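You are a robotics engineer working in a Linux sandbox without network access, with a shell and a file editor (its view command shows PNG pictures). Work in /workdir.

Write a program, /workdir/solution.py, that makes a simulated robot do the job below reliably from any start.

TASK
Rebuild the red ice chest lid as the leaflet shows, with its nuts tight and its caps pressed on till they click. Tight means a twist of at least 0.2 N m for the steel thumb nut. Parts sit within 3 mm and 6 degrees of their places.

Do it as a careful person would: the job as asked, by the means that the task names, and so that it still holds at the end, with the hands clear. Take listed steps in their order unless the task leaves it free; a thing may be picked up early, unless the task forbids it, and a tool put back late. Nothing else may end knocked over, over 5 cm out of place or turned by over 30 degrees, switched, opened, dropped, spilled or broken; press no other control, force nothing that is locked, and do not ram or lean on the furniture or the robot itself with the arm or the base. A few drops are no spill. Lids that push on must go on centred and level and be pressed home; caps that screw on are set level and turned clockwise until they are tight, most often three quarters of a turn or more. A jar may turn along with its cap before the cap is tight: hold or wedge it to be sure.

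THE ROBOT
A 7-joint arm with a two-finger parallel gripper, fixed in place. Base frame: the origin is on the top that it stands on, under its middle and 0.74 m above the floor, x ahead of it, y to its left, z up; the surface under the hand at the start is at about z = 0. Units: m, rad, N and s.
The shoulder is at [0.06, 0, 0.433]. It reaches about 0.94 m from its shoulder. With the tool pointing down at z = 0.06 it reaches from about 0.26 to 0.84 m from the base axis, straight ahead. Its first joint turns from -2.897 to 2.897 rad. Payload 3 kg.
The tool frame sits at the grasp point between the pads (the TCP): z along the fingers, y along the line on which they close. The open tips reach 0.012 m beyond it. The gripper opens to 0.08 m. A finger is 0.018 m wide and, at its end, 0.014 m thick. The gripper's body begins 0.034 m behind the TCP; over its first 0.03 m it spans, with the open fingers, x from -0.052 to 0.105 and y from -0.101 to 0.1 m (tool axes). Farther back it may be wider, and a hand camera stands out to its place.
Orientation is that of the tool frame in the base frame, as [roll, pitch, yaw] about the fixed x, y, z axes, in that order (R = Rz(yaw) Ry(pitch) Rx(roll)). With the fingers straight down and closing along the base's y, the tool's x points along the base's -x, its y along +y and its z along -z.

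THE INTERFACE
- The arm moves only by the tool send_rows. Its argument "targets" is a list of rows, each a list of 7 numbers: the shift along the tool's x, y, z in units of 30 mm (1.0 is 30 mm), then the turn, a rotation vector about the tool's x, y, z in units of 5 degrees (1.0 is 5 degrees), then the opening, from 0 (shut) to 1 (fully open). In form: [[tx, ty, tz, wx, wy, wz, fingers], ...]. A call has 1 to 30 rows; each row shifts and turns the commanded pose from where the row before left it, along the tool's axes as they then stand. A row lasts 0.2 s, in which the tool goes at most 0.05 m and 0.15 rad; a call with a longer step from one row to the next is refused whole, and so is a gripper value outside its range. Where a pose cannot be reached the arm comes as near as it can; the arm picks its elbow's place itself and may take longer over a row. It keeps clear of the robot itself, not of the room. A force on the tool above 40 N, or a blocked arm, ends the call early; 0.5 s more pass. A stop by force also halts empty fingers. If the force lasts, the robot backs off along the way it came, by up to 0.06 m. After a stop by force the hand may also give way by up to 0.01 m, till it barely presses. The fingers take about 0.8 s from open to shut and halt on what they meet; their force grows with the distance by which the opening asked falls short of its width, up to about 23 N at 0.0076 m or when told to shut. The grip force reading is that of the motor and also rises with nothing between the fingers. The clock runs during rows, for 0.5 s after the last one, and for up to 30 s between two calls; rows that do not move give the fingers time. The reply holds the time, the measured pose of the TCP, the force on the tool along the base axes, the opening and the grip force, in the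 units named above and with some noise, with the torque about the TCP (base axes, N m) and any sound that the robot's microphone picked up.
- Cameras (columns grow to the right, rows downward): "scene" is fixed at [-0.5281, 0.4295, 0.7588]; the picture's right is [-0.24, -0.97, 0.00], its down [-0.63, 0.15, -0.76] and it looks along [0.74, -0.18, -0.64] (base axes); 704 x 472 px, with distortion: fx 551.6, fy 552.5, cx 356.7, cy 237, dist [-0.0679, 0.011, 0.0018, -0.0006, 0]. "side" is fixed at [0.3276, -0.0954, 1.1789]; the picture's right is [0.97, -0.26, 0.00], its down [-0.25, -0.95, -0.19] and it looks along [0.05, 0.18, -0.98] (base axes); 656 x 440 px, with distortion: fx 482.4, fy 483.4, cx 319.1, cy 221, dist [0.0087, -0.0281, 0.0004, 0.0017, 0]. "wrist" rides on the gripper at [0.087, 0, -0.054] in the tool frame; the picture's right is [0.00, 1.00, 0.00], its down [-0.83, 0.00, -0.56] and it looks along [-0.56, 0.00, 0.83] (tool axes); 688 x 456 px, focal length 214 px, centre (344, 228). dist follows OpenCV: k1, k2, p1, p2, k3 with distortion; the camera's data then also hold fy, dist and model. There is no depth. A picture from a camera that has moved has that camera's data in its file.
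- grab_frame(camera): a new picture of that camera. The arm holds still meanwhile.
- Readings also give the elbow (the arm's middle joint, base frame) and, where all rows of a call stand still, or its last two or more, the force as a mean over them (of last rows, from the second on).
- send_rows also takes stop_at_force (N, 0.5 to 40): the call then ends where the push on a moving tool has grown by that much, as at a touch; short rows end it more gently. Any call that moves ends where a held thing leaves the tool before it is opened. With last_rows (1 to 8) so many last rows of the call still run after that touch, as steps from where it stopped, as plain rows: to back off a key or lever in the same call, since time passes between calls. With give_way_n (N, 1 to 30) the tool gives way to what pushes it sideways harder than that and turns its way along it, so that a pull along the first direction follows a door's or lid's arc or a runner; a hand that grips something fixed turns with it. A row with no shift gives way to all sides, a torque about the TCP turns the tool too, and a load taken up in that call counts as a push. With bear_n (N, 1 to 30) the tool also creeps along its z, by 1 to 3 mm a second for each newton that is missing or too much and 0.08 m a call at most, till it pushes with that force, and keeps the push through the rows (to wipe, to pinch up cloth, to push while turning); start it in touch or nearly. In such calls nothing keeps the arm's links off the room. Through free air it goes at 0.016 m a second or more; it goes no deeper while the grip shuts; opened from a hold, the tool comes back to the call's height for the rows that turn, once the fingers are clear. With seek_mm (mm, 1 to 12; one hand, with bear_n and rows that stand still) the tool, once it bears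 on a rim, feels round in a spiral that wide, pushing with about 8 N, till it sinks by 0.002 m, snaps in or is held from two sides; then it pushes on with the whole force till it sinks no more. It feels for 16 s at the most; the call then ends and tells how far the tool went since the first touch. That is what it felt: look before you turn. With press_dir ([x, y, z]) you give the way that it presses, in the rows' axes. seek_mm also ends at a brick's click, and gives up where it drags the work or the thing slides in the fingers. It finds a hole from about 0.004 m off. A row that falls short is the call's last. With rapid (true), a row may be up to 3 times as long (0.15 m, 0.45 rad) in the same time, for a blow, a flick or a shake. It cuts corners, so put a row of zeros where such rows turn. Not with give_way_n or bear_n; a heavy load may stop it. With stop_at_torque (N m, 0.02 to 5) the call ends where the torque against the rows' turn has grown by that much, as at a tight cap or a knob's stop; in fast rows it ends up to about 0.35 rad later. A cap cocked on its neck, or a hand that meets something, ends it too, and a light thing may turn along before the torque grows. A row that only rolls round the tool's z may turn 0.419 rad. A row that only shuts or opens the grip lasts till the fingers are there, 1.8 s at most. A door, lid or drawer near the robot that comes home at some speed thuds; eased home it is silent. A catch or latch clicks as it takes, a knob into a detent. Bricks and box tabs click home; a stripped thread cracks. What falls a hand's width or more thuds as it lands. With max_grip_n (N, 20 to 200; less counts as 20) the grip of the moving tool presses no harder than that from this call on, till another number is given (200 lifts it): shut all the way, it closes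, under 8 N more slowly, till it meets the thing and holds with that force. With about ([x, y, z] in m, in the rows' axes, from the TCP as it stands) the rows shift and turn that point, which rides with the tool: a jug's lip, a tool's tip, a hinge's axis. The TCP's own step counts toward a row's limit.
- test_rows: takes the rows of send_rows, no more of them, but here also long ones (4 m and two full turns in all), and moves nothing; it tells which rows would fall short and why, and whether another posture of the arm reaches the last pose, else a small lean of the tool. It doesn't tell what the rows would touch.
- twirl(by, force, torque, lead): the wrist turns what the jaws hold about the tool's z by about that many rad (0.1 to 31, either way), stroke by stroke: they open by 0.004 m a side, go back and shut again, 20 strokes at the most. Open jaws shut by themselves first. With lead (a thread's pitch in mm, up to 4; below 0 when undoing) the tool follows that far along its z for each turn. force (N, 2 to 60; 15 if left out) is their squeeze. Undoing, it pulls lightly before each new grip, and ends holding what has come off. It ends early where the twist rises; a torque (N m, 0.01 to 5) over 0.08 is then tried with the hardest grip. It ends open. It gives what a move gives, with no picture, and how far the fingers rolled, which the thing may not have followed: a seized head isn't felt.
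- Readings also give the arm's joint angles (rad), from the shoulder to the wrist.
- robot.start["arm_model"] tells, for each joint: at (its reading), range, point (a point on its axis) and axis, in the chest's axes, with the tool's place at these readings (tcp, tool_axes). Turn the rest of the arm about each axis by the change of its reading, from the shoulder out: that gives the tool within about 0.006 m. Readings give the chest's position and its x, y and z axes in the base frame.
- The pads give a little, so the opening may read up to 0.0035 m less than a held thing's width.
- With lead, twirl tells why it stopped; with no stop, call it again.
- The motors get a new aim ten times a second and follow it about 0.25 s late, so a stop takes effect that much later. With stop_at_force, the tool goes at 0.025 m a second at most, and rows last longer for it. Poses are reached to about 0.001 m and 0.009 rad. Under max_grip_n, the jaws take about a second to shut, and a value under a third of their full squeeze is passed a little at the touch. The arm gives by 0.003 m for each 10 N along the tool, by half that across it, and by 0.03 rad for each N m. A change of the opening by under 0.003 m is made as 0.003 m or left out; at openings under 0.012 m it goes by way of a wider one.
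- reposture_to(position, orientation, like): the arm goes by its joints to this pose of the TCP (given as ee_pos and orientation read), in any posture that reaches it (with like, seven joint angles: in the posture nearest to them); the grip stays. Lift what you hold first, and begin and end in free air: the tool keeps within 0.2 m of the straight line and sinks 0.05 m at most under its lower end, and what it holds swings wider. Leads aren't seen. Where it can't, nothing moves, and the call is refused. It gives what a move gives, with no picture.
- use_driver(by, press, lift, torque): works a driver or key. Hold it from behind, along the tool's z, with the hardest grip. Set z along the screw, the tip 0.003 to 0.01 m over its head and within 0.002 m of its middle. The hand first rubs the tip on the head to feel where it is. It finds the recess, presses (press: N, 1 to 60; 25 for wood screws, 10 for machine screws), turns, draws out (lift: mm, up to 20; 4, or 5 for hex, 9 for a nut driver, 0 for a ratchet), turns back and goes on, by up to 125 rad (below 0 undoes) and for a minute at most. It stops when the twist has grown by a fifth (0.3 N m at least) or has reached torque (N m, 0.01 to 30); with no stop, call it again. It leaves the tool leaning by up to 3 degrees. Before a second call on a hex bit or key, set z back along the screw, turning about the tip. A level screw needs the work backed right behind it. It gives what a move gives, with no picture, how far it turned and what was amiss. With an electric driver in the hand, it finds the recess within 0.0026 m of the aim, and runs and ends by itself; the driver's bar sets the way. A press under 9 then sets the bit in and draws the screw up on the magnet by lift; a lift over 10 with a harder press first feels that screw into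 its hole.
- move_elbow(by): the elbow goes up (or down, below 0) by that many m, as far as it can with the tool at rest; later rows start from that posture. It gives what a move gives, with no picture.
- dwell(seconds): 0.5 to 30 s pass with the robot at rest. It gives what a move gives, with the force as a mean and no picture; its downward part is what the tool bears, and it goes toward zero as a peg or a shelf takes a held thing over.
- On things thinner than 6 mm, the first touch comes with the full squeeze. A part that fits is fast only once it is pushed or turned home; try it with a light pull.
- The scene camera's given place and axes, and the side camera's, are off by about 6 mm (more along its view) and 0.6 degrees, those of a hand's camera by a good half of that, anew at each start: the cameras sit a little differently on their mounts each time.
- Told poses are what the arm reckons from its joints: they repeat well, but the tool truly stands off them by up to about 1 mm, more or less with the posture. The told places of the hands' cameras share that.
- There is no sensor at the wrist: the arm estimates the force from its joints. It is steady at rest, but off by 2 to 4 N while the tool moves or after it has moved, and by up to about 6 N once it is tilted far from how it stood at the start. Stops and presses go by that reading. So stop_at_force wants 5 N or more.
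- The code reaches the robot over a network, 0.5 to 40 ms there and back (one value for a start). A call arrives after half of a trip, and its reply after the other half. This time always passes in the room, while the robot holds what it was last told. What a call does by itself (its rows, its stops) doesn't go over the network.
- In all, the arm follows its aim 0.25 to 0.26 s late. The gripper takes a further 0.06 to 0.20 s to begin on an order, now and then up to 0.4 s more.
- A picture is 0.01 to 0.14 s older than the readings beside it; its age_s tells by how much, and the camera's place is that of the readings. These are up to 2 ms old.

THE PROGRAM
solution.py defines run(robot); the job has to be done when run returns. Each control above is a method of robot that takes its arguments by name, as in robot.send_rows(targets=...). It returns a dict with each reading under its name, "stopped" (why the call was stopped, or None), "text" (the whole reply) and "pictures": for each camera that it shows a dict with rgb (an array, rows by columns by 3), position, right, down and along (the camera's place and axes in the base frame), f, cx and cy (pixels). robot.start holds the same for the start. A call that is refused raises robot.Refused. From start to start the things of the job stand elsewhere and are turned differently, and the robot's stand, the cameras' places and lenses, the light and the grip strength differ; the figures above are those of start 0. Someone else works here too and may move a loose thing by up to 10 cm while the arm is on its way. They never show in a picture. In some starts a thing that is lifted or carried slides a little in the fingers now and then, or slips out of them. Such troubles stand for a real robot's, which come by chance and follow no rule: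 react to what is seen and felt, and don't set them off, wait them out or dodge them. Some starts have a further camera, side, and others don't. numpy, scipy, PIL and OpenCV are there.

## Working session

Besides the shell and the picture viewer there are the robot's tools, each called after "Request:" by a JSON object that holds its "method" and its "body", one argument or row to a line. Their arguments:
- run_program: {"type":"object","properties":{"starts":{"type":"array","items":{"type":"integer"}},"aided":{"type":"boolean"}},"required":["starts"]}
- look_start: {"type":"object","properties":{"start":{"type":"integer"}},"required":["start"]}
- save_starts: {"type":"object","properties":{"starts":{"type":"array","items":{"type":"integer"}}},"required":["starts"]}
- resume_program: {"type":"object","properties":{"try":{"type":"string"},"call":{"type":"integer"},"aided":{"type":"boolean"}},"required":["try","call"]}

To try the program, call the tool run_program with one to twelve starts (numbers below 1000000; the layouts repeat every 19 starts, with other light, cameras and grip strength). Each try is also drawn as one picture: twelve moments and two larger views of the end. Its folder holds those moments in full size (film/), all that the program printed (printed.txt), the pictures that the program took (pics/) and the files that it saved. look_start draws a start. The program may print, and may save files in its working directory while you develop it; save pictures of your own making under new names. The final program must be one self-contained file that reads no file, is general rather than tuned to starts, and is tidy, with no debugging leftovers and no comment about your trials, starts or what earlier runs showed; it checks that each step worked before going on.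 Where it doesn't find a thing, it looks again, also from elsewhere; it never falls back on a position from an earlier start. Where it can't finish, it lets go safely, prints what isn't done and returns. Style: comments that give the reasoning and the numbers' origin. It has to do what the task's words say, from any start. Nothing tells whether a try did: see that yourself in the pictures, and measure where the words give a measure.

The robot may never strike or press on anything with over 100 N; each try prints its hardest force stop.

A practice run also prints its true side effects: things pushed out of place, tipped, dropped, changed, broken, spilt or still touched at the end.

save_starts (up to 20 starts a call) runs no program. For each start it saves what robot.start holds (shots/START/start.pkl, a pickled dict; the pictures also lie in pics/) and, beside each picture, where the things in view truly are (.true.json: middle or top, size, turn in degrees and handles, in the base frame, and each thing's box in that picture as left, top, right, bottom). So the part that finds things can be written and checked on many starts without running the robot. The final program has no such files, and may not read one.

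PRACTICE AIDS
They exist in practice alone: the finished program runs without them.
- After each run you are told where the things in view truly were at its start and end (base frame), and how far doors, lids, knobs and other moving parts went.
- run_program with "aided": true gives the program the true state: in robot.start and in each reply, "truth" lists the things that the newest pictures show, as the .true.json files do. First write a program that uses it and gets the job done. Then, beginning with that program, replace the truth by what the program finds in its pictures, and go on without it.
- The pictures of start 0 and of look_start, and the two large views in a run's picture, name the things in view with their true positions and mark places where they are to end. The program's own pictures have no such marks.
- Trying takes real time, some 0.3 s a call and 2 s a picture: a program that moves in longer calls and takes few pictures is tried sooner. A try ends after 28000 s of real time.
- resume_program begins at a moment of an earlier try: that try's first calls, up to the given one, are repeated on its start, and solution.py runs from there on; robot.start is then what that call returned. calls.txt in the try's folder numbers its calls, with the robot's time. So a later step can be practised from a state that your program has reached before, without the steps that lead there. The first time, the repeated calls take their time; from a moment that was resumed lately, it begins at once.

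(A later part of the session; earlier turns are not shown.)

Request:
{"method": "run_program", "body": {
  "starts": [133,135,136,138,139,140,141,143,145,146,150,151]
}}

```text
start 133: the program crashed; ended at 2502 s after 1195 calls; force stops 0; side effects: none; picture: runs/027_start133/film.png
truly, at the start (base frame, m): long foam block middle [0.357, 0.441, 0.015], turned 79.0 degrees; short foam block middle [0.079, 0.428, 0.015], turned 89.0 degrees; short foam block middle [0.541, 0.407, 0.015], turned -114.0 degrees; long foam block middle [0.184, 0.431, 0.015], turned 80.0 degrees; lid liner middle [-0.087, 0.325, 0.016], turned 77.0 degrees; hinge leaf middle [0.406, 0.233, 0.006], turned 52.0 degrees; hinge leaf middle [0.615, 0.243, 0.006], turned -177.0 degrees; latch catch middle [0.648, 0.434, 0.008], turned 145.0 degrees; steel thumb nut middle [0.475, 0.162, 0.009], turned -116.0 degrees; steel thumb nut middle [0.362, -0.013, 0.009], turned 170.0 degrees; steel thumb nut middle [0.321, 0.13, 0.009], turned 109.0 degrees; press cap middle [0.59, 0.133, 0.009], turned -41.0 degrees; press cap middle [0.488, 0.491, 0.009], turned -64.0 degrees; press cap middle [0.479, 0.337, 0.009], turned 142.0 degrees; press cap middle [0.222, 0.059, 0.009], turned -100.0 degrees; lid shell middle [0.21, 0.26, 0.022], turned 0.0 degrees
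truly, at the end (base frame, m): long foam block middle [0.298, 0.26, 0.023], turned 180.0 degrees; short foam block middle [0.239, 0.26, 0.023], turned 0.0 degrees; short foam block middle [0.181, 0.261, 0.023], turned 0.0 degrees; long foam block middle [0.122, 0.261, 0.023], turned 0.0 degrees; lid liner middle [-0.087, 0.325, 0.016], turned 77.0 degrees; hinge leaf middle [0.294, 0.346, 0.032], turned 0.0 degrees; hinge leaf middle [0.125, 0.346, 0.032], turned 0.0 degrees; latch catch middle [0.209, 0.172, 0.034], turned 0.0 degrees; steel thumb nut middle [0.488, 0.352, 0.012], turned -158.0 degrees; steel thumb nut middle [0.125, 0.338, 0.043], turned -135.0 degrees; steel thumb nut middle [0.295, 0.338, 0.043], turned 118.0 degrees; press cap middle [0.59, 0.133, 0.009], turned -41.0 degrees; press cap middle [0.488, 0.491, 0.009], turned -64.0 degrees; press cap middle [0.511, 0.345, 0.009], turned 134.0 degrees; press cap middle [0.222, 0.059, 0.009], turned -100.0 degrees; lid shell middle [0.21, 0.261, 0.022], turned 0.0 degrees
le "<frozen runpy>", line 88, in _run_code
  File "solution.py", line 2952, in run
    _run(robot)
    ~~~~^^^^^^^
  File "solution.py", line 2869, in run
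    job.rebuild()
    ~~~~~~~~~~~^^
  File "solution.py", line 2836, in rebuild
    self.mount(seat)
    ~~~~~~~~~~^^^^^^
  File "solution.py", line 2941, in mount
    _mount(self, seat)
    ~~~~~~^^^^^^^^^^^^
  File "solution.py", line 2802, in mount
    self.persist(step)
    ~~~~~~~~~~~~^^^^^^
  File "solution.py", line 2789, in persist
    self.recover(trouble)
    ~~~~~~~~~~~~^^^^^^^^^
  File "solution.py", line 2938, in recover
    _recover(self, trouble)
    ~~~~~~~~^^^^^^^^^^^^^^^
  File "solution.py", line 2777, in recover
    eyes.round_up()
    ~~~~~~~~~~~~~^^
  File "solution.py", line 1806, in round_up
    self.hunt(self.bench.strays[0])
    ~~~~~~~~~^^^^^^^^^^^^^^^^^^^^^^
  File "solution.py", line 1792, in hunt
    part = self.study(stray.kind, spot)
  File "solution.py", line 1766, in study
    views = self.look_round(spot, spot + np.c_[circle(size, sides=8), np.zeros(8)], (0.11 + 0.7 * size,) * 3)
  File "solution.py", line 1534, in look_round
    views += filter(None, [self.look_anew(target, points, distance, views)])
                           ~~~~~~~~~~~~~~^^^^^^^^^^^^^^^^^^^^^^^^^^^^^^^^^
  File "solution.py", line 1528, in look_anew
    return self.look(poses, worth)
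           ~~~~~~~~~^^^^^^^^^^^^^^
  File "solution.py", line 1513, in look
    self.arm.travel(poses[batch[k]], postures[k])
    ~~~~~~~~~~~~~~~^^^^^^^^^^^^^^^^^^^^^^^^^^^^^^
  File "solution.py", line 499, in travel
    if stopped := self.leg(goal, q):
                  ~~~~~~~~^^^^^^^^^
  File "solution.py", line 476, in leg
    return self.reposture(goal, q)
           ~~~~~~~~~~~~~~^^^^^^^^^
  File "solution.py", line 463, in reposture
    stopped = self.call("reposture_to", position=goal[:3, 3].tolist(), like=q.tolist(),
                        orientation=Rotation.from_matrix(goal[:3, :3]).as_euler("xyz").tolist())
  File "solution.py", line 310, in call
    self.reading = getattr(self.robot, control)(**arguments)
                   ~~~~~~~~~~~~~~~~~~~~~~~~~~~~^^^^^^^^^^^^^
  File "solution.py", line 2895, in call
    if self.last.get("t", 0) > 2500: raise SystemError("development time cap")
                                     ^^^^^^^^^^^^^^^^^^^^^^^^^^^^^^^^^^^^^^^^^
SystemError: development time cap

start 135: the program ran to its end; ended at 1038 s after 672 calls; force stops 0; side effects: none; picture: runs/027_start135/film.png
truly, at the start (base frame, m): long foam block middle [0.608, -0.007, 0.015], turned 45.0 degrees; short foam block middle [0.433, 0.163, 0.015], turned 77.0 degrees; short foam block middle [0.721, -0.149, 0.015], turned 100.0 degrees; long foam block middle [0.532, 0.089, 0.015], turned 68.0 degrees; lid liner middle [0.289, 0.189, 0.016], turned 46.0 degrees; hinge leaf middle [0.687, -0.307, 0.006], turned -47.0 degrees; hinge leaf middle [0.89, -0.026, 0.006], turned 145.0 degrees; latch catch middle [0.649, -0.215, 0.008], turned -1.0 degrees; steel thumb nut middle [0.539, -0.269, 0.009], turned 46.0 degrees; steel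 thumb nut middle [0.595, -0.167, 0.009], turned 129.0 degrees; steel thumb nut middle [0.674, -0.059, 0.009], turned -19.0 degrees; press cap middle [0.448, -0.31, 0.009], turned -110.0 degrees; press cap middle [0.48, -0.462, 0.009], turned -103.0 degrees; press cap middle [0.74, -0.346, 0.009], turned 51.0 degrees; press cap middle [0.427, -0.248, 0.009], turned -48.0 degrees; lid shell middle [0.438, -0.071, 0.022], turned -45.0 degrees
truly, at the end (base frame, m): long foam block middle [0.378, -0.007, 0.023], turned 134.0 degrees; short foam block middle [0.459, -0.093, 0.023], turned 134.0 degrees; short foam block middle [0.419, -0.05, 0.023], turned 134.0 degrees; long foam block middle [0.5, -0.136, 0.023], turned 134.0 degrees; lid liner middle [0.439, -0.07, 0.042], turned -46.0 degrees; hinge leaf middle [0.442, 0.05, 0.032], turned -46.0 degrees; hinge leaf middle [0.56, -0.073, 0.032], turned -46.0 degrees; latch catch middle [0.376, -0.132, 0.034], turned -46.0 degrees; steel thumb nut middle [0.435, 0.044, 0.043], turned 54.0 degrees; steel thumb nut middle [0.553, -0.079, 0.043], turned 127.0 degrees; steel thumb nut middle [0.383, -0.124, 0.043], turned -58.0 degrees; press cap middle [0.326, 0.0, 0.039], turned 27.0 degrees; press cap middle [0.372, 0.044, 0.039], turned -46.0 degrees; press cap middle [0.551, -0.142, 0.039], turned 65.0 degrees; press cap middle [0.505, -0.186, 0.039], turned -37.0 degrees; lid shell middle [0.439, -0.071, 0.022], turned -46.0 degrees
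the fingers closed to 0 mm on the nut; trying again
The lid is rebuilt.

start 136: the program ran to its end; ended at 1508 s after 1089 calls; force stops 0; side effects: none; picture: runs/027_start136/film.png
truly, at the start (base frame, m): long foam block middle [0.361, 0.505, 0.015], turned 166.0 degrees; short foam block middle [-0.207, 0.418, 0.015], turned 98.0 degrees; short foam block middle [0.158, 0.445, 0.015], turned -108.0 degrees; long foam block middle [0.051, 0.436, 0.015], turned -43.0 degrees; lid liner middle [-0.283, 0.201, 0.016], turned 84.0 degrees; hinge leaf middle [0.333, 0.248, 0.006], turned 52.0 degrees; hinge leaf middle [0.46, 0.208, 0.006], turned 23.0 degrees; latch catch middle [0.247, 0.262, 0.008], turned -131.0 degrees; steel thumb nut middle [0.316, 0.394, 0.009], turned 149.0 degrees; steel thumb nut middle [0.253, 0.35, 0.009], turned 161.0 degrees; press cap middle [0.187, 0.358, 0.009], turned 121.0 degrees; press cap middle [0.355, 0.163, 0.009], turned -69.0 degrees; press cap middle [0.278, 0.479, 0.009], turned -4.0 degrees; press cap middle [0.305, 0.072, 0.009], turned 111.0 degrees
truly, at the end (base frame, m): long foam block middle [-0.08, 0.258, 0.023], turned -180.0 degrees; short foam block middle [0.038, 0.26, 0.023], turned 0.0 degrees; short foam block middle [-0.02, 0.26, 0.023], turned 0.0 degrees; long foam block middle [0.097, 0.26, 0.023], turned 0.0 degrees; lid liner middle [0.008, 0.259, 0.042], turned 0.0 degrees; hinge leaf middle [0.094, 0.346, 0.032], turned 0.0 degrees; hinge leaf middle [-0.076, 0.345, 0.032], turned 0.0 degrees; latch catch middle [0.008, 0.172, 0.034], turned 0.0 degrees; steel thumb nut middle [0.094, 0.336, 0.043], turned -153.0 degrees; steel thumb nut middle [-0.076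, 0.336, 0.043], turned -122.0 degrees; press cap middle [-0.12, 0.291, 0.039], turned -165.0 degrees; press cap middle [0.138, 0.227, 0.039], turned 50.0 degrees; press cap middle [-0.12, 0.227, 0.039], turned -30.0 degrees; press cap middle [0.138, 0.291, 0.039], turned -11.0 degrees; lid shell middle [0.009, 0.259, 0.022], turned 0.0 degrees; lid leaflet middle [0.007, 0.596, 0.133], turned 0.0 degrees
the short foam is not where it was seen; trying again
the nut did not go into its seat; trying again
the arm was stopped on its way: stopped in row 20: the held thing left the tool; the commanded pose is now the measured one; trying again
The lid is rebuilt.

start 138: the program ran to its end; ended at 1659 s after 1071 calls; force stops 2, the hardest at 40 N; side effects: none; picture: runs/027_start138/film.png
truly, at the start (base frame, m): long foam block middle [0.378, 0.252, 0.015], turned 41.0 degrees; short foam block middle [0.196, 0.422, 0.015], turned 154.0 degrees; short foam block middle [0.313, -0.003, 0.015], turned 152.0 degrees; long foam block middle [0.266, 0.307, 0.015], turned 58.0 degrees; lid liner middle [-0.011, 0.311, 0.016], turned 48.0 degrees; hinge leaf middle [0.286, -0.091, 0.006], turned 49.0 degrees; hinge leaf middle [0.432, -0.172, 0.006], turned 73.0 degrees; latch catch middle [0.437, 0.13, 0.008], turned -36.0 degrees; steel thumb nut middle [0.436, -0.024, 0.009], turned -161.0 degrees; steel thumb nut middle [0.373, 0.092, 0.009], turned 54.0 degrees; steel thumb nut middle [0.171, -0.055, 0.009], turned -87.0 degrees; press cap middle [0.38, -0.032, 0.009], turned -51.0 degrees; press cap middle [0.565, 0.075, 0.009], turned 4.0 degrees; press cap middle [0.393, -0.092, 0.009], turned 7.0 degrees; press cap middle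 [0.48, 0.073, 0.009], turned 147.0 degrees; lid leaflet middle [0.425, 0.411, 0.133], turned -45.0 degrees
truly, at the end (base frame, m): long foam block middle [0.126, 0.24, 0.023], turned -45.0 degrees; short foam block middle [0.168, 0.198, 0.023], turned -45.0 degrees; short foam block middle [0.21, 0.157, 0.023], turned -45.0 degrees; long foam block middle [0.251, 0.115, 0.023], turned -45.0 degrees; lid liner middle [0.189, 0.177, 0.042], turned 135.0 degrees; hinge leaf middle [0.311, 0.177, 0.032], turned -45.0 degrees; hinge leaf middle [0.19, 0.297, 0.032], turned -45.0 degrees; latch catch middle [0.128, 0.115, 0.034], turned -45.0 degrees; steel thumb nut middle [0.304, 0.171, 0.043], turned 104.0 degrees; steel thumb nut middle [0.184, 0.292, 0.043], turned -70.0 degrees; steel thumb nut middle [0.135, 0.123, 0.043], turned -42.0 degrees; press cap middle [0.304, 0.109, 0.039], turned -110.0 degrees; press cap middle [0.258, 0.063, 0.039], turned -89.0 degrees; press cap middle [0.076, 0.246, 0.039], turned -69.0 degrees; press cap middle [0.121, 0.291, 0.04], turned 57.0 degrees; lid shell middle [0.19, 0.177, 0.022], turned -45.0 degrees
the arm was stopped on its way: stopped in row 8: the held thing left the tool; the commanded pose is now the measured one; trying again
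the arm was stopped on its way: stopped in row 8: the held thing left the tool; the commanded pose is now the measured one; trying again
The lid is rebuilt.

start 139: the program ran to its end; ended at 1354 s after 989 calls; force stops 4, the hardest at 40 N; side effects: none; picture: runs/027_start139/film.png
truly, at the start (base frame, m): long foam block middle [0.415, 0.007, 0.015], turned -2.0 degrees; short foam block middle [0.408, 0.234, 0.015], turned 1.0 degrees; short foam block middle [0.422, -0.101, 0.015], turned -2.0 degrees; long foam block middle [0.415, 0.127, 0.015], turned -3.0 degrees; lid liner middle [0.25, 0.371, 0.016], turned -15.0 degrees; hinge leaf middle [0.447, -0.268, 0.006], turned 66.0 degrees; hinge leaf middle [0.319, -0.208, 0.006], turned 71.0 degrees; latch catch middle [0.568, -0.25, 0.008], turned 177.0 degrees; steel thumb nut middle [0.193, -0.12, 0.009], turned -8.0 degrees; steel thumb nut middle [0.139, -0.279, 0.009], turned -56.0 degrees; steel thumb nut middle [0.491, -0.097, 0.009], turned 72.0 degrees; press cap middle [0.23, -0.235, 0.009], turned 125.0 degrees; press cap middle [0.309, -0.135, 0.009], turned 72.0 degrees; press cap middle [0.266, -0.118, 0.009], turned -98.0 degrees; press cap middle [0.355, -0.098, 0.009], turned 134.0 degrees; lid leaflet middle [0.576, 0.157, 0.133], turned -87.0 degrees
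truly, at the end (base frame, m): long foam block middle [0.258, 0.177, 0.023], turned 90.0 degrees; short foam block middle [0.258, 0.059, 0.023], turned -90.0 degrees; short foam block middle [0.258, 0.118, 0.023], turned 90.0 degrees; long foam block middle [0.259, 0.0, 0.023], turned -90.0 degrees; lid liner middle [0.259, 0.089, 0.042], turned -90.0 degrees; hinge leaf middle [0.345, 0.005, 0.032], turned -90.0 degrees; hinge leaf middle [0.344, 0.174, 0.032], turned -90.0 degrees; latch catch middle [0.172, 0.088, 0.034], turned -90.0 degrees; steel thumb nut middle [0.182, 0.089, 0.043], turned 34.0 degrees; steel thumb nut middle [0.336, 0.174, 0.043], turned -104.0 degrees; steel thumb nut middle [0.336, 0.004, 0.043], turned 84.0 degrees; press cap middle [0.227, 0.218, 0.039], turned -146.0 degrees; press cap middle [0.227, -0.04, 0.039], turned 102.0 degrees; press cap middle [0.291, -0.04, 0.039], turned -171.0 degrees; press cap middle [0.291, 0.218, 0.039], turned -165.0 degrees; lid shell middle [0.259, 0.089, 0.022], turned -90.0 degrees
The lid is rebuilt.

start 140: the program ran to its end; ended at 1336 s after 910 calls; force stops 1, the hardest at 40 N; side effects: none; picture: runs/027_start140/film.png
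truly, at the start (base frame, m): long foam block middle [0.429, -0.098, 0.015], turned -88.0 degrees; short foam block middle [0.43, 0.183, 0.015], turned 94.0 degrees; short foam block middle [0.417, -0.174, 0.015], turned 147.0 degrees; long foam block middle [0.422, 0.036, 0.015], turned -103.0 degrees; lid liner middle [0.223, 0.264, 0.016], turned -10.0 degrees; hinge leaf middle [0.169, -0.215, 0.006], turned 123.0 degrees; hinge leaf middle [0.311, -0.405, 0.006], turned -64.0 degrees; latch catch middle [0.521, -0.285, 0.008], turned -37.0 degrees; steel thumb nut middle [0.192, -0.42, 0.009], turned 42.0 degrees; steel thumb nut middle [0.186, -0.337, 0.009], turned 124.0 degrees; steel thumb nut middle [0.386, -0.379, 0.009], turned 69.0 degrees; press cap middle [0.251, -0.19, 0.009], turned 177.0 degrees; press cap middle [0.206, -0.278, 0.009], turned -97.0 degrees; press cap middle [0.286, -0.327, 0.009], turned -63.0 degrees; press cap middle [-0.011, -0.143, 0.009], turned -1.0 degrees; lid leaflet middle [0.592, -0.01, 0.133], turned -90.0 degrees
truly, at the end (base frame, m): long foam block middle [0.261, -0.097, 0.023], turned 90.0 degrees; short foam block middle [0.26, 0.021, 0.023], turned -90.0 degrees; short foam block middle [0.26, -0.038, 0.023], turned 90.0 degrees; long foam block middle [0.26, 0.079, 0.023], turned 90.0 degrees; lid liner middle [0.26, -0.009, 0.042], turned 90.0 degrees; hinge leaf middle [0.346, -0.093, 0.032], turned -90.0 degrees; hinge leaf middle [0.346, 0.076, 0.032], turned -90.0 degrees; latch catch middle [0.173, -0.01, 0.034], turned -90.0 degrees; steel thumb nut middle [0.337, -0.094, 0.043], turned -37.0 degrees; steel thumb nut middle [0.183, -0.009, 0.043], turned 25.0 degrees; steel thumb nut middle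 [0.337, 0.076, 0.043], turned -69.0 degrees; press cap middle [0.229, -0.138, 0.04], turned -4.0 degrees; press cap middle [0.292, 0.12, 0.039], turned 171.0 degrees; press cap middle [0.228, 0.12, 0.04], turned -154.0 degrees; press cap middle [0.293, -0.138, 0.039], turned -32.0 degrees; lid shell middle [0.26, -0.009, 0.022], turned -90.0 degrees
the nut did not go into its seat; trying again
The lid is rebuilt.

start 141: the program ran to its end; ended at 1521 s after 995 calls; force stops 0; side effects: none; picture: runs/027_start141/film.png
truly, at the start (base frame, m): long foam block middle [0.594, -0.006, 0.015], turned 60.0 degrees; short foam block middle [0.415, 0.194, 0.015], turned -28.0 degrees; short foam block middle [0.62, -0.106, 0.015], turned 133.0 degrees; long foam block middle [0.532, 0.092, 0.015], turned 28.0 degrees; lid liner middle [0.235, 0.197, 0.016], turned 49.0 degrees; hinge leaf middle [0.761, -0.117, 0.006], turned -124.0 degrees; hinge leaf middle [0.301, -0.206, 0.006], turned 69.0 degrees; latch catch middle [0.688, -0.142, 0.008], turned -47.0 degrees; steel thumb nut middle [0.817, -0.06, 0.009], turned -1.0 degrees; steel thumb nut middle [0.577, -0.275, 0.009], turned -18.0 degrees; steel thumb nut middle [0.753, -0.268, 0.009], turned -151.0 degrees; press cap middle [0.57, -0.187, 0.009], turned 149.0 degrees; press cap middle [0.61, -0.345, 0.009], turned -75.0 degrees; press cap middle [0.771, -0.042, 0.009], turned 51.0 degrees; press cap middle [0.539, -0.305, 0.009], turned 179.0 degrees; lid shell middle [0.403, -0.035, 0.022], turned -45.0 degrees
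truly, at the end (base frame, m): long foam block middle [0.342, 0.03, 0.023], turned 134.0 degrees; short foam block middle [0.382, -0.013, 0.023], turned -46.0 degrees; short foam block middle [0.423, -0.056, 0.023], turned 134.0 degrees; long foam block middle [0.464, -0.098, 0.023], turned 134.0 degrees; lid liner middle [0.403, -0.035, 0.042], turned 133.0 degrees; hinge leaf middle [0.406, 0.086, 0.032], turned -46.0 degrees; hinge leaf middle [0.524, -0.037, 0.028], turned 134.0 degrees; latch catch middle [0.339, -0.095, 0.033], turned -48.0 degrees; steel thumb nut middle [0.347, -0.089, 0.043], turned -43.0 degrees; steel thumb nut middle [0.4, 0.079, 0.043], turned 64.0 degrees; steel thumb nut middle [0.517, -0.043, 0.043], turned -160.0 degrees; press cap middle [0.337, 0.08, 0.039], turned -167.0 degrees; press cap middle [0.469, -0.151, 0.039], turned -62.0 degrees; press cap middle [0.515, -0.106, 0.039], turned 34.0 degrees; press cap middle [0.291, 0.036, 0.039], turned -32.0 degrees; lid shell middle [0.403, -0.035, 0.022], turned -46.0 degrees
the arm was stopped on its way: stopped in row 7: the held thing left the tool; the commanded pose is now the measured one; trying again
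the nut slipped out of the fingers; trying again
The lid is rebuilt.

start 143: the program ran to its end; ended at 1089 s after 651 calls; force stops 0; side effects: none; picture: runs/027_start143/film.png
truly, at the start (base frame, m): long foam block middle [0.552, -0.597, 0.015], turned 84.0 degrees; short foam block middle [0.4, -0.209, 0.015], turned -6.0 degrees; short foam block middle [0.192, -0.555, 0.015], turned -174.0 degrees; long foam block middle [0.428, -0.315, 0.015], turned -13.0 degrees; lid liner middle [0.326, -0.054, 0.016], turned 2.0 degrees; hinge leaf middle [0.434, -0.66, 0.006], turned 102.0 degrees; hinge leaf middle [0.387, -0.568, 0.006], turned 154.0 degrees; latch catch middle [0.428, -0.453, 0.008], turned -84.0 degrees; steel thumb nut middle [0.28, -0.685, 0.009], turned -23.0 degrees; steel thumb nut middle [0.291, -0.51, 0.009], turned -67.0 degrees; steel thumb nut middle [0.066, -0.37, 0.009], turned 44.0 degrees; press cap middle [0.13, -0.573, 0.009], turned 70.0 degrees; press cap middle [0.103, -0.297, 0.009], turned 145.0 degrees; press cap middle [0.084, -0.596, 0.009], turned -153.0 degrees; press cap middle [0.141, -0.492, 0.009], turned 71.0 degrees; lid leaflet middle [0.593, -0.32, 0.133], turned -91.0 degrees
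truly, at the end (base frame, m): long foam block middle [0.258, -0.399, 0.023], turned 89.0 degrees; short foam block middle [0.259, -0.339, 0.023], turned -91.0 degrees; short foam block middle [0.259, -0.28, 0.023], turned -91.0 degrees; long foam block middle [0.26, -0.221, 0.023], turned 89.0 degrees; lid liner middle [0.259, -0.311, 0.042], turned -91.0 degrees; hinge leaf middle [0.344, -0.396, 0.032], turned -91.0 degrees; hinge leaf middle [0.346, -0.227, 0.032], turned -91.0 degrees; latch catch middle [0.172, -0.309, 0.034], turned -91.0 degrees; steel thumb nut middle [0.183, -0.309, 0.043], turned -48.0 degrees; steel thumb nut middle [0.336, -0.396, 0.043], turned -77.0 degrees; steel thumb nut middle [0.338, -0.226, 0.043], turned 82.0 degrees; press cap middle [0.293, -0.182, 0.039], turned 114.0 degrees; press cap middle [0.29, -0.44, 0.039], turned 173.0 degrees; press cap middle [0.226, -0.439, 0.039], turned -142.0 degrees; press cap middle [0.229, -0.181, 0.039], turned -123.0 degrees; lid shell middle [0.26, -0.31, 0.022], turned -91.0 degrees
The lid is rebuilt.

start 145: the program ran to its end; ended at 1482 s after 942 calls; force stops 1, the hardest at 40 N; side effects: none; picture: runs/027_start145/film.png
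truly, at the start (base frame, m): long foam block middle [0.544, 0.468, 0.015], turned 91.0 degrees; short foam block middle [0.139, 0.43, 0.015], turned -45.0 degrees; short foam block middle [0.329, 0.418, 0.015], turned 146.0 degrees; long foam block middle [0.228, 0.433, 0.015], turned -168.0 degrees; lid liner middle [-0.083, 0.332, 0.016], turned 95.0 degrees; hinge leaf middle [0.64, 0.32, 0.006], turned 66.0 degrees; hinge leaf middle [0.425, 0.169, 0.006], turned 152.0 degrees; latch catch middle [0.48, 0.343, 0.008], turned -91.0 degrees; steel thumb nut middle [0.429, 0.404, 0.009], turned -169.0 degrees; steel thumb nut middle [0.637, 0.407, 0.009], turned -113.0 degrees; steel thumb nut middle [0.402, 0.005, 0.009], turned -154.0 degrees; press cap middle [0.569, 0.344, 0.009], turned -59.0 degrees; press cap middle [0.441, 0.236, 0.009], turned -175.0 degrees; press cap middle [0.179, 0.121, 0.009], turned -9.0 degrees; press cap middle [0.509, 0.18, 0.009], turned -36.0 degrees; lid shell middle [0.21, 0.26, 0.022], turned 0.0 degrees
truly, at the end (base frame, m): long foam block middle [0.121, 0.263, 0.023], turned -1.0 degrees; short foam block middle [0.239, 0.261, 0.023], turned 179.0 degrees; short foam block middle [0.18, 0.262, 0.023], turned 179.0 degrees; long foam block middle [0.298, 0.259, 0.023], turned 179.0 degrees; lid liner middle [0.21, 0.261, 0.042], turned -1.0 degrees; hinge leaf middle [0.127, 0.348, 0.032], turned -1.0 degrees; hinge leaf middle [0.297, 0.344, 0.032], turned -1.0 degrees; latch catch middle [0.208, 0.173, 0.034], turned -1.0 degrees; steel thumb nut middle [0.127, 0.339, 0.043], turned -177.0 degrees; steel thumb nut middle [0.297, 0.336, 0.043], turned -122.0 degrees; steel thumb nut middle [0.209, 0.183, 0.043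], turned -156.0 degrees; press cap middle [0.339, 0.226, 0.04], turned -60.0 degrees; press cap middle [0.34, 0.29, 0.039], turned -153.0 degrees; press cap middle [0.081, 0.23, 0.039], turned 98.0 degrees; press cap middle [0.082, 0.294, 0.039], turned 25.0 degrees; lid shell middle [0.21, 0.26, 0.022], turned -1.0 degrees
the hinge is not where it was seen; trying again
the nut slipped out of the fingers; trying again
a move with the cap was stopped: out of reach; trying again
The lid is rebuilt.

start 146: the program ran to its end; ended at 1080 s after 679 calls; force stops 0; side effects: none; picture: runs/027_start146/film.png
truly, at the start (base frame, m): long foam block middle [0.641, -0.026, 0.015], turned 32.0 degrees; short foam block middle [0.462, 0.126, 0.015], turned 53.0 degrees; short foam block middle [0.721, -0.103, 0.015], turned 37.0 degrees; long foam block middle [0.547, 0.065, 0.015], turned 33.0 degrees; lid liner middle [0.248, 0.122, 0.016], turned 48.0 degrees; hinge leaf middle [0.401, -0.351, 0.006], turned -130.0 degrees; hinge leaf middle [0.87, -0.058, 0.006], turned 58.0 degrees; latch catch middle [0.819, -0.291, 0.008], turned -160.0 degrees; steel thumb nut middle [0.788, -0.154, 0.009], turned -129.0 degrees; steel thumb nut middle [0.559, -0.269, 0.009], turned 23.0 degrees; steel thumb nut middle [0.678, -0.286, 0.009], turned -33.0 degrees; press cap middle [0.48, -0.319, 0.009], turned 49.0 degrees; press cap middle [0.525, -0.351, 0.009], turned 81.0 degrees; press cap middle [0.673, -0.218, 0.009], turned 131.0 degrees; press cap middle [0.599, -0.204, 0.009], turned -134.0 degrees; lid shell middle [0.438, -0.071, 0.022], turned -45.0 degrees
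truly, at the end (base frame, m): long foam block middle [0.5, -0.136, 0.023], turned 134.0 degrees; short foam block middle [0.419, -0.05, 0.023], turned -46.0 degrees; short foam block middle [0.459, -0.092, 0.023], turned 135.0 degrees; long foam block middle [0.377, -0.007, 0.023], turned 134.0 degrees; lid liner middle [0.44, -0.071, 0.042], turned 134.0 degrees; hinge leaf middle [0.441, 0.05, 0.032], turned -47.0 degrees; hinge leaf middle [0.559, -0.073, 0.032], turned -46.0 degrees; latch catch middle [0.376, -0.132, 0.033], turned -46.0 degrees; steel thumb nut middle [0.383, -0.124, 0.043], turned -171.0 degrees; steel thumb nut middle [0.435, 0.044, 0.043], turned 33.0 degrees; steel thumb nut middle [0.553, -0.079, 0.043], turned -43.0 degrees; press cap middle [0.326, 0.0, 0.039], turned -177.0 degrees; press cap middle [0.372, 0.044, 0.039], turned 127.0 degrees; press cap middle [0.551, -0.141, 0.04], turned 132.0 degrees; press cap middle [0.505, -0.186, 0.039], turned -134.0 degrees; lid shell middle [0.439, -0.071, 0.022], turned -46.0 degrees
the short foam is not where it was seen; trying again
The lid is rebuilt.

start 150: the program ran to its end; ended at 1058 s after 647 calls; force stops 0; side effects: none; picture: runs/027_start150/film.png
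truly, at the start (base frame, m): long foam block middle [0.439, -0.49, 0.015], turned -31.0 degrees; short foam block middle [0.423, -0.178, 0.015], turned -1.0 degrees; short foam block middle [0.112, -0.568, 0.015], turned -55.0 degrees; long foam block middle [0.44, -0.371, 0.015], turned -9.0 degrees; lid liner middle [0.293, -0.025, 0.016], turned 0.0 degrees; hinge leaf middle [0.065, -0.368, 0.006], turned -161.0 degrees; hinge leaf middle [0.195, -0.723, 0.006], turned 123.0 degrees; latch catch middle [0.306, -0.535, 0.008], turned 108.0 degrees; steel thumb nut middle [0.54, -0.545, 0.009], turned -131.0 degrees; steel thumb nut middle [0.526, -0.664, 0.009], turned 66.0 degrees; steel thumb nut middle [-0.011, -0.402, 0.009], turned -29.0 degrees; press cap middle [0.396, -0.686, 0.009], turned -70.0 degrees; press cap middle [0.086, -0.302, 0.009], turned -107.0 degrees; press cap middle [0.465, -0.63, 0.009], turned -105.0 degrees; press cap middle [0.418, -0.639, 0.009], turned 142.0 degrees
truly, at the end (base frame, m): long foam block middle [0.263, -0.223, 0.023], turned 89.0 degrees; short foam block middle [0.26, -0.339, 0.023], turned -91.0 degrees; short foam block middle [0.262, -0.282, 0.023], turned 89.0 degrees; long foam block middle [0.259, -0.399, 0.023], turned 89.0 degrees; lid liner middle [0.26, -0.31, 0.042], turned -91.0 degrees; hinge leaf middle [0.347, -0.228, 0.032], turned -91.0 degrees; hinge leaf middle [0.344, -0.397, 0.032], turned -91.0 degrees; latch catch middle [0.173, -0.309, 0.034], turned -91.0 degrees; steel thumb nut middle [0.183, -0.309, 0.043], turned -154.0 degrees; steel thumb nut middle [0.335, -0.397, 0.043], turned 51.0 degrees; steel thumb nut middle [0.339, -0.227, 0.043], turned 12.0 degrees; press cap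 middle [0.226, -0.438, 0.039], turned -71.0 degrees; press cap middle [0.29, -0.44, 0.039], turned -75.0 degrees; press cap middle [0.295, -0.182, 0.039], turned -76.0 degrees; press cap middle [0.231, -0.18, 0.039], turned -85.0 degrees; lid shell middle [0.26, -0.31, 0.022], turned -91.0 degrees
The lid is rebuilt.

start 151: the program ran to its end; ended at 1333 s after 938 calls; force stops 1, the hardest at 40 N; side effects: none; picture: runs/027_start151/film.png
truly, at the start (base frame, m): long foam block middle [0.422, -0.345, 0.015], turned -25.0 degrees; short foam block middle [0.442, -0.085, 0.015], turned -88.0 degrees; short foam block middle [0.331, -0.572, 0.015], turned 25.0 degrees; long foam block middle [0.433, -0.18, 0.015], turned 10.0 degrees; lid liner middle [0.299, 0.016, 0.016], turned -5.0 degrees; hinge leaf middle [0.425, -0.662, 0.006], turned -167.0 degrees; hinge leaf middle [0.197, -0.481, 0.006], turned -171.0 degrees; latch catch middle [0.08, -0.523, 0.008], turned -128.0 degrees; steel thumb nut middle [0.442, -0.589, 0.009], turned -158.0 degrees; steel thumb nut middle [0.367, -0.488, 0.009], turned 9.0 degrees; steel thumb nut middle [0.156, -0.546, 0.009], turned -149.0 degrees; press cap middle [0.094, -0.378, 0.009], turned 60.0 degrees; press cap middle [0.085, -0.225, 0.009], turned -4.0 degrees; press cap middle [0.544, -0.514, 0.009], turned 69.0 degrees; press cap middle [0.206, -0.623, 0.009], turned -80.0 degrees; lid leaflet middle [0.591, -0.255, 0.133], turned -90.0 degrees
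truly, at the end (base frame, m): long foam block middle [0.26, -0.172, 0.023], turned 89.0 degrees; short foam block middle [0.258, -0.29, 0.023], turned -91.0 degrees; short foam block middle [0.259, -0.231, 0.023], turned 89.0 degrees; long foam block middle [0.258, -0.349, 0.023], turned -91.0 degrees; lid liner middle [0.259, -0.261, 0.042], turned -91.0 degrees; hinge leaf middle [0.343, -0.346, 0.032], turned -91.0 degrees; hinge leaf middle [0.346, -0.177, 0.032], turned -91.0 degrees; latch catch middle [0.171, -0.259, 0.033], turned -91.0 degrees; steel thumb nut middle [0.183, -0.259, 0.043], turned -126.0 degrees; steel thumb nut middle [0.338, -0.176, 0.043], turned 16.0 degrees; steel thumb nut middle [0.335, -0.346, 0.043], turned -146.0 degrees; press cap middle [0.294, -0.132, 0.039], turned 180.0 degrees; press cap middle [0.226, -0.388, 0.039], turned 115.0 degrees; press cap middle [0.29, -0.389, 0.039], turned 144.0 degrees; press cap middle [0.23, -0.13, 0.039], turned 101.0 degrees; lid shell middle [0.26, -0.26, 0.022], turned -91.0 degrees
the nut slipped out of the fingers; trying again
The lid is rebuilt.
```

```bash
cd /workdir; grep -n "#" runs/027_start133/log.txt | sed -n '/===== nut/,$p' | grep -v "turns\|# down" | cut -c1-200 | head -150
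```

```text
452:# ===== nut cpu 138
453:# pick nut at [ 264. -101.    0.] cost 0.5 price 0.0 lean 0  
457:# inspect [('nut', 0.7, 65), ('cap', 0.27, 14)] [-0.59  0.83  0.  ]
463:##  the arm was stopped on its way: stopped in row 10: the held thing left the tool; the commanded pose is now the measured one; trying again
471:# change [0.37 0.29 0.05] 0.56
478:# studied nut [362.96 289.91  22.39] 0.15 tilt 90.0
479:# change [0.03 0.24 0.05] 0.28
488:# studied nut [ 45.13 230.6    9.39] 0.01 tilt 141.35040546155395
489:# change [0.03 0.21 0.05] 0.28
498:# studied nut [ 51.99 218.4    7.4 ] 0.04 tilt 93.12861794653448
508:# spot [0.44 0.26 0.01] 0.78
515:# studied nut [438.32 264.44   7.29] 0.52 tilt 1.1574309824031004
516:# spot [0.58 0.15 0.01] 0.37
523:# studied nut [588.71 139.27  11.41] 0.27 tilt 28.346354092285164
524:# spot [0.22 0.04 0.01] 0.28
543:# studied nut [218.09  58.54  11.85] 0.34 tilt 127.92621942350122
570:# spot [0.44 0.26 0.01] 0.63
577:# studied nut [438.62 264.57   8.81] 0.65 tilt 178.34185042796315
583:# follow 0.91 190 [0.19 0.31] -0.03476505787843014
584:# pick nut at [229.66   2.89  17.81] cost 16.9 price 2.6 lean 43 rough awry
588:# inspect [('nut', 0.85, 99)] [-0.46 -0.48  0.  ]
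598:##  the arm was stopped on its way: the held thing left the tool; the commanded pose is now the measured one; trying again
608:# spot [0.51 0.35 0.01] 0.61
615:# studied nut [508.03 347.1    5.06] 0.39 tilt 29.063397984712452
616:# spot [0.48 0.36 0.01] 0.58
623:# studied nut [484.19 359.2   11.82] 0.47 tilt 92.37133990098728
624:# spot [0.21 0.05 0.01] 0.4
633:# studied nut [215.04  57.01   8.65] 0.35 tilt 90.0
639:# change [0.03 0.2  0.05] 0.28
650:# studied nut [ 25.13 203.89  10.42] 0.04 tilt 85.63660735542473
651:# change [0.14 0.36 0.03] 0.28
661:# studied nut [140.18 347.71  51.78] 0.36 tilt 88.23736864239771
662:# change [0.06 0.22 0.05] 0.25
673:# studied nut [ 69.18 224.86  26.18] 0.54 tilt 102.1579349373638
699:# spot [0.51 0.34 0.01] 0.58
706:# studied nut [507.69 347.17  11.62] 0.38 tilt 132.42414046804328
707:# spot [ 0.81 -0.11  0.01] 0.33
715:# studied nut [ 815.54 -123.73    0.8 ] 0.38 tilt 96.24324084649322
716:# spot [ 0.71 -0.12  0.01] 0.32
724:# studied nut [ 703.92 -120.98    9.93] 0.22 tilt 36.93684896267037
730:# follow 0.95 200 [ 0.23 -0.32] -0.055005111694828926
731:# no nut can be reached
737:# change [0.06 0.23 0.05] 0.25
746:# studied nut [ 68.37 228.83  36.68] 0.41 tilt 116.81405006274984
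747:# change [0.03 0.19 0.04] 0.25
755:# studied nut [ 26.61 188.31  13.21] 0.16 tilt 64.19483371309113
756:# change [0.3  0.36 0.03] 0.24
763:# studied nut [305.82 349.01  48.93] 0.35 tilt 117.80781573260626
770:# spot [0.23 0.04 0.01] 0.32
782:# studied nut [214.91  54.37  14.3 ] 0.24 tilt 91.04002107446622
783:# spot [-0.17  0.23  0.01] 0.3
793:# studied nut [-160.3   230.3    11.65] 0.53 tilt 90.89418664751513
794:# spot [0.34 0.12 0.01] 0.26
802:# studied nut [325.48 131.64  13.97] 0.32 tilt 84.9642476685114
825:# spot [0.51 0.34 0.01] 0.56
832:# studied nut [506.85 345.54   7.57] 0.4 tilt 35.02155815657074
833:# spot [0.49 0.36 0.01] 0.34
840:# studied nut [487.47 351.97  12.07] 0.51 tilt 88.56307921971651
841:# spot [ 0.81 -0.11  0.01] 0.28
849:# studied nut [ 803.69 -126.41    8.5 ] 0.45 tilt 94.63607837416153
850:# pick nut at [ 150. -273.    0.] cost 0.9 price 0.0 lean 0  
855:# inspect [('nut', 0.73, 67), ('cap', 0.37, 19)] [ 0.08 -0.68  0.  ]
863:# shell 0.95 73 [ 0.52  1.03 -0.55 -0.14]
872:# room -10.000000000000036 280.0
954:# pressed [0.27 0.08 0.2 ]
963:# follow 0.89 186 [-0.14  1.7 ] 0.38146684064957354
964:# ===== nut cpu 391
965:# no nut can be reached
975:# spot [-0.12  0.12  0.01] 0.22
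976:# spot [0.03 0.15 0.01] 0.16
977:# spot [0.06 0.16 0.01] 0.14
982:# change [0.11 0.34 0.03] 0.53
989:# studied nut [115.03 336.99  62.17] 0.37 tilt 89.2052829496967
990:# change [0.13 0.35 0.05] 0.37
997:# studied nut [131.41 338.94  65.42] 0.35 tilt 87.53263517849997
998:# change [0.03 0.18 0.03] 0.26
1021:# spot [0.51 0.34 0.01] 0.55
1029:# studied nut [506.19 347.37  10.26] 0.4 tilt 66.0
1030:# spot [ 0.7  -0.12  0.01] 0.38
1038:# studied nut [ 697.4  -121.15   13.15] 0.23 tilt 78.3291140468332
1039:# spot [ 0.81 -0.12  0.01] 0.33
1047:# studied nut [ 805.14 -126.09   11.72] 0.49 tilt 94.43484160486399
1048:# pick nut at [ 112. -129.    0.] cost 1.1 price 0.0 lean 0  
1053:# inspect [('nut', 0.82, 76), ('cap', 0.37, 19)] [-1.56 -0.91  0.  ]
1060:# shell 1.0 49 [0.57 0.27 0.08 2.71]
1069:# room -290.0 1.1131941385122309e-14
1131:# pressed [0.16 0.15 0.2 ]
1140:# follow 0.91 200 [0.23 0.24] -0.12733815131658308
1141:# ===== nut cpu 444
1142:# pick nut at [ 601.33 -390.99   12.41] cost 6.0 price 1.3 lean 27 rough awry
1147:# inspect [('nut', 0.25, 24)] [ 2.14 -1.85  0.  ]
1148:##  the nut is not where it was seen; trying again
1157:# spot [ 0.82 -0.12  0.01] 0.23
1166:# studied nut [ 810.27 -126.87    9.8 ] 0.44 tilt 90.0
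1167:# spot [ 0.65 -0.12  0.01] 0.19
1168:# spot [0.83 0.11 0.01] 0.15
1175:# change [0.03 0.24 0.05] 0.48
1185:# studied nut [ 38.76 245.56  12.43] 0.0 tilt 91.04883350996259
1186:# change [0.03 0.22 0.03] 0.43
1198:# studied nut [ 39.71 218.02   7.09] 0.1 tilt 90.0
1199:# change [0.06 0.23 0.05] 0.42
1214:# studied nut [ 72.61 225.33  27.22] 0.42 tilt 146.9295350672201
1241:# spot [0.51 0.34 0.01] 0.56
1250:# studied nut [508.68 347.06   7.87] 0.39 tilt 27.62368882077893
1251:# spot [ 0.81 -0.12  0.01] 0.35
1260:# studied nut [ 806.84 -126.29    8.16] 0.51 tilt 94.80182965595299
1261:# spot [ 0.74 -0.12  0.01] 0.33
1270:# studied nut [ 747.32 -123.09   10.08] 0.37 tilt 90.0
1277:# listed []
1278:# pick nut at [ 603.02 -391.32    8.91] cost 6.6 price 1.9 lean 27 rough awry
1282:# inspect [('nut', 0.3, 29)] [ 2.71 -1.42  0.  ]
1283:# no nut can be reached
1291:# spot [ 0.82 -0.12  0.01] 0.21
1299:# studied nut [ 807.92 -126.81   10.32] 0.49 tilt 93.89462205947498
1300:# spot [ 0.65 -0.12  0.01] 0.18
1301:# spot [0.82 0.13 0.01] 0.15
1308:# change [0.03 0.23 0.05] 0.59
1317:# studied nut [ 49.3  227.72   4.28] 0.1 tilt 62.716620997286164
1318:# change [0.03 0.2  0.05] 0.43
1326:# studied nut [ 47.57 217.32  11.87] 0.0 tilt 130.1299654603308
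1327:# change [0.06 0.22 0.05] 0.42
1339:# studied nut [ 68.67 229.79  34.92] 0.36 tilt 13.336057072201356
1366:# spot [0.51 0.34 0.01] 0.54
1375:# studied nut [506.23 345.59  12.66] 0.4 tilt 87.73578939968031
1376:# spot [ 0.74 -0.12  0.01] 0.35
1385:# studied nut [ 747.37 -123.49   12.13] 0.48 tilt 85.55752350203319
1386:# spot [ 0.82 -0.12  0.01] 0.33
1396:# studied nut [ 808.37 -126.09    9.25] 0.51 tilt 94.58610394999216
1397:# pick nut at [ 534.55 -396.89   11.43] cost 11.5 price 2.2 lean 4 rough awry
1403:# inspect [('nut', 0.49, 46)] [0.28 4.4  0.  ]
1408:##  the fingers closed to 0 mm on the nut; trying again
1418:# spot [ 0.82 -0.12  0.01] 0.25
1427:# studied nut [ 806.24 -126.59    8.4 ] 0.54 tilt 94.41034331335823
1428:# spot [0.59 0.11 0.01] 0.2
1435:# studied nut [589.17 117.9   11.98] 0.01 tilt 90.0
1436:# spot [0.82 0.09 0.01] 0.15
1441:# change [0.03 0.23 0.05] 0.51
1450:# studied nut [ 51.83 232.56   7.45] 0.12 tilt 41.245126340435995
1451:# change [0.04 0.19 0.04] 0.48
1459:# studied nut [ 50.87 183.14  16.88] 0.35 tilt 82.57695509723969
1460:# change [0.05 0.21 0.05] 0.45
1467:# studied nut [ 63.63 215.96  10.56] 0.01 tilt 66.0
1496:# spot [0.51 0.34 0.01] 0.58
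1498:# Traceback (most recent call last):
```

```bash
cd /workdir; grep -n "#" runs/027_start141/log.txt | sed -n '/===== hinge/,/===== latch/p' | grep -v "turns" | cut -c1-220 | head -80; grep -c SHOVE dev/mc/a.txt dev/mc/b.txt; grep -h "FAIL\|Error" dev/mc/a.txt dev/mc/b.txt | cut -c1-200; grep -c DONE dev/mc/?.txt
```

```text
234:# ===== hinge cpu 40
235:# pick hinge at [  56. -191.    0.] cost 0.6 price 0.0 lean 0  
239:# inspect [('hinge', 0.88, 176), ('hinge', 0.45, 95), ('latch', 0.4, 73), ('latch', 0.62, 117)] [2.09 0.33 0.  ]
243:# last look 0.87 164 [-0.71  0.37  0.  ]
247:##  the arm was stopped on its way: stopped in row 7: the held thing left the tool; the commanded pose is now the measured one; trying again
255:# change [ 0.36 -0.18  0.05] 0.63
262:# studied hinge [ 365.23 -190.81    4.13] 0.86 tilt 2.3858973188610926
267:# follow 0.9 254 [0.19 0.07] 0.03006207373611905
268:# pick hinge at [302. 195.   0.] cost 1.1 price 0.0 lean 0  
273:# inspect [('hinge', 0.9, 179), ('hinge', 0.5, 105), ('latch', 0.33, 61), ('latch', 0.55, 105)] [0.27 1.45 0.  ]
274:# pick hinge at [301.16 196.21   0.  ] cost 1.2 price 0.7 lean 0  
278:# inspect [('hinge', 0.91, 184)] [0.35 0.05 0.  ]
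282:# last look 0.75 141 [-0.93 -0.13  0.  ]
291:# shell 1.0 61 [-1.11  0.14 -0.   -0.8 ]
294:# down [ 0.27 -0.19  0.3 ]
295:# down [ 0.27 -0.19  0.3 ]
296:# down [ 0.27 -0.19  0.3 ]
297:# down [ 0.27 -0.19  0.3 ]
304:# pressed [0.85 0.07 0.2 ]
313:# follow 0.89 232 [ 0.14 -0.4 ] -0.0416950095599541
314:# verify hinge 0.79 302 [-0.45  1.75] 0.14003843243422032
315:# ===== hinge cpu 81
316:# pick hinge at [  75.81 -137.73    0.  ] cost 1.9 price 1.5 lean 0  
320:# inspect [('hinge', 0.8, 160)] [-0.91 -0.63  0.  ]
324:# last look 0.43 87 [-1.03 -0.62  0.  ]
331:# shell 1.0 48 [-0.45  1.04 -0.48  3.86]
334:# down [-0.09 -0.57 -0.5 ]
335:# down [-0.09 -0.57 -0.5 ]
336:# down [-0.09 -0.57 -0.5 ]
337:# down [-0.09 -0.57 -0.5 ]
344:# pressed [0.85 0.69 0.9 ]
353:# follow 0.96 231 [-0.59  0.64] 0.021501438795134078
354:# verify hinge 0.57 244 [-0.1   0.01] 0.8306640071437309
355:# ===== latch cpu 84
dev/mc/a.txt:0
dev/mc/b.txt:0
dev/mc/a.txt:0
dev/mc/b.txt:0
```

```bash
cd /workdir; cat dev/mc/a.txt dev/mc/b.txt | head; pgrep -af t_dry; sed -n 247,263p runs/027_start141/log.txt | cut -c1-150; sed -n 316,326p runs/027_start141/log.txt | cut -c1-170; sed -n 345,354p runs/027_start141/log.txt | grep grab
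```

```text
nohup: failed to run command 'setsid': No such file or directory
nohup: failed to run command 'setsid': No such file or directory
##  the arm was stopped on its way: stopped in row 7: the held thing left the tool; the commanded pose is now the measured one; trying again
171 t261 send_rows [0.0, 0.0, 0.0, 0.0, 0.0, 0.0, 0.0, 1] 200 -> [0.3544, -0.1496, 0.0698] F [-1.01, 0.49, 0.7] T [-0.17, -0.32, 0.02] op 0.0 29.3 
172 t262 send_rows [0.0, 0.0, 0.0, 0.0, 0.0, 0.0, 80.0, 1] -> [0.3544, -0.1496, 0.0697] F [-1.01, 0.55, 0.79] T [-0.18, -0.34, 0.04] op 0.0799 0.1 
173 t263 send_rows [0.0, 0.0, 0.0, 0.0, 0.0, 0.0, 80.0, 1] -> [0.3544, -0.1496, 0.0697] F [-0.99, 0.57, 0.75] T [-0.17, -0.34, 0.01] op 0.0799 0.0 
174 t267 reposture_to [0.39, -0.043, 0.155] -> [0.3899, -0.0431, 0.1554] F [-0.9, -0.2, -0.5] T [0.03, -0.28, -0.11] op 0.0799 0.0 q [-0.06, 0.13, -0.
175 grab_frame pic 39
176 t269 reposture_to [0.332, -0.158, 0.119] -> [0.3323, -0.1575, 0.119] F [-0.1, -0.8, -0.1] T [-0.18, -0.03, 0.04] op 0.0799 0.1 q [-0.6, 0.34, -0.1
177 grab_frame pic 40
# change [ 0.36 -0.18  0.05] 0.63
178 t272 reposture_to [0.416, -0.209, 0.132] -> [0.4168, -0.2089, 0.1323] F [-0.9, 0.1, 0.0] T [-0.28, -0.22, -0.01] op 0.0799 0.0 q [-0.52, 0.33, -0.
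179 grab_frame pic 41
180 t275 reposture_to [0.329, -0.231, 0.132] -> [0.3296, -0.232, 0.1324] F [0.2, 0.1, 0.0] T [0.08, -0.09, -0.05] op 0.0799 0.1 q [-0.71, 0.26, 0.0, 2
181 grab_frame pic 42
182 t279 reposture_to [0.394, -0.122, 0.132] -> [0.3936, -0.1217, 0.1321] F [-0.4, 0.4, -0.2] T [-0.05, -0.29, -0.06] op 0.0799 0.1 q [-0.36, 0.26, 0.
183 grab_frame pic 43
# studied hinge [ 365.23 -190.81    4.13] 0.86 tilt 2.3858973188610926
184 t311 reposture_to [0.39, -0.043, 0.155] -> [0.3898, -0.0432, 0.1546] F [-0.7, 0.0, 0.0] T [-0.01, -0.32, -0.04] op 0.0799 0.0 q [-0.11, 0.13, -0.0
# pick hinge at [  75.81 -137.73    0.  ] cost 1.9 price 1.5 lean 0  
222 t361 send_rows [0.0, 0.0, 0.0, 0.0, 0.0, 0.0, 58.0, 1] -> [0.3321, -0.1579, 0.1192] F [-0.71, -0.88, 0.08] T [0.02, -0.21, -0.22] op 0.0576 0.0 
223 t364 reposture_to [0.355, -0.205, 0.088] -> [0.3545, -0.2053, 0.0888] F [-1.9, -0.1, -0.1] T [-0.07, -0.42, -0.03] op 0.0576 0.0 q [-0.6, 0.44, 0.01, 2.75, 0.08, -0.0
224 grab_frame pic 52
# inspect [('hinge', 0.8, 160)] [-0.91 -0.63  0.  ]
225 t364 send_rows [-1.1, -0.4, 40.0, 0.0, -0.0, 0.2, 58.0, 2] -> [0.3534, -0.2053, 0.0486] F [-0.4, 0.7, 0.6] T [-0.07, -0.28, 0.08] op 0.0576 0.1 
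226 t366 send_rows [-0.0, 0.0, 35.0, 0.0, -0.0, -0.0, 58.0, 2] 6 -> [0.3541, -0.2053, 0.0136] F [-0.1, -0.5, 0.2] T [0.08, -0.22, 0.12] op 0.0576 0.1 
227 grab_frame pic 53
# last look 0.43 87 [-1.03 -0.62  0.  ]
228 t368 send_rows [0.0, 0.0, 0.0, 0.0, 0.0, 0.0, 0.0, 1] 200 -> [0.354, -0.2053, 0.0135] F [-0.16, -0.56, 0.14] T [0.08, -0.16, 0.12] op 0.0432 37.9 
229 t369 send_rows [-0.0, 0.0, -50.0, 0.0, -0.0, -0.0, 0.0, 3] -> [0.3539, -0.2054, 0.0634] F [-1.1, 0.6, -0.4] T [0.02, -0.14, -0.05] op 0.0432 38.5 
247 grab_frame pic 55
249 grab_frame pic 56
```

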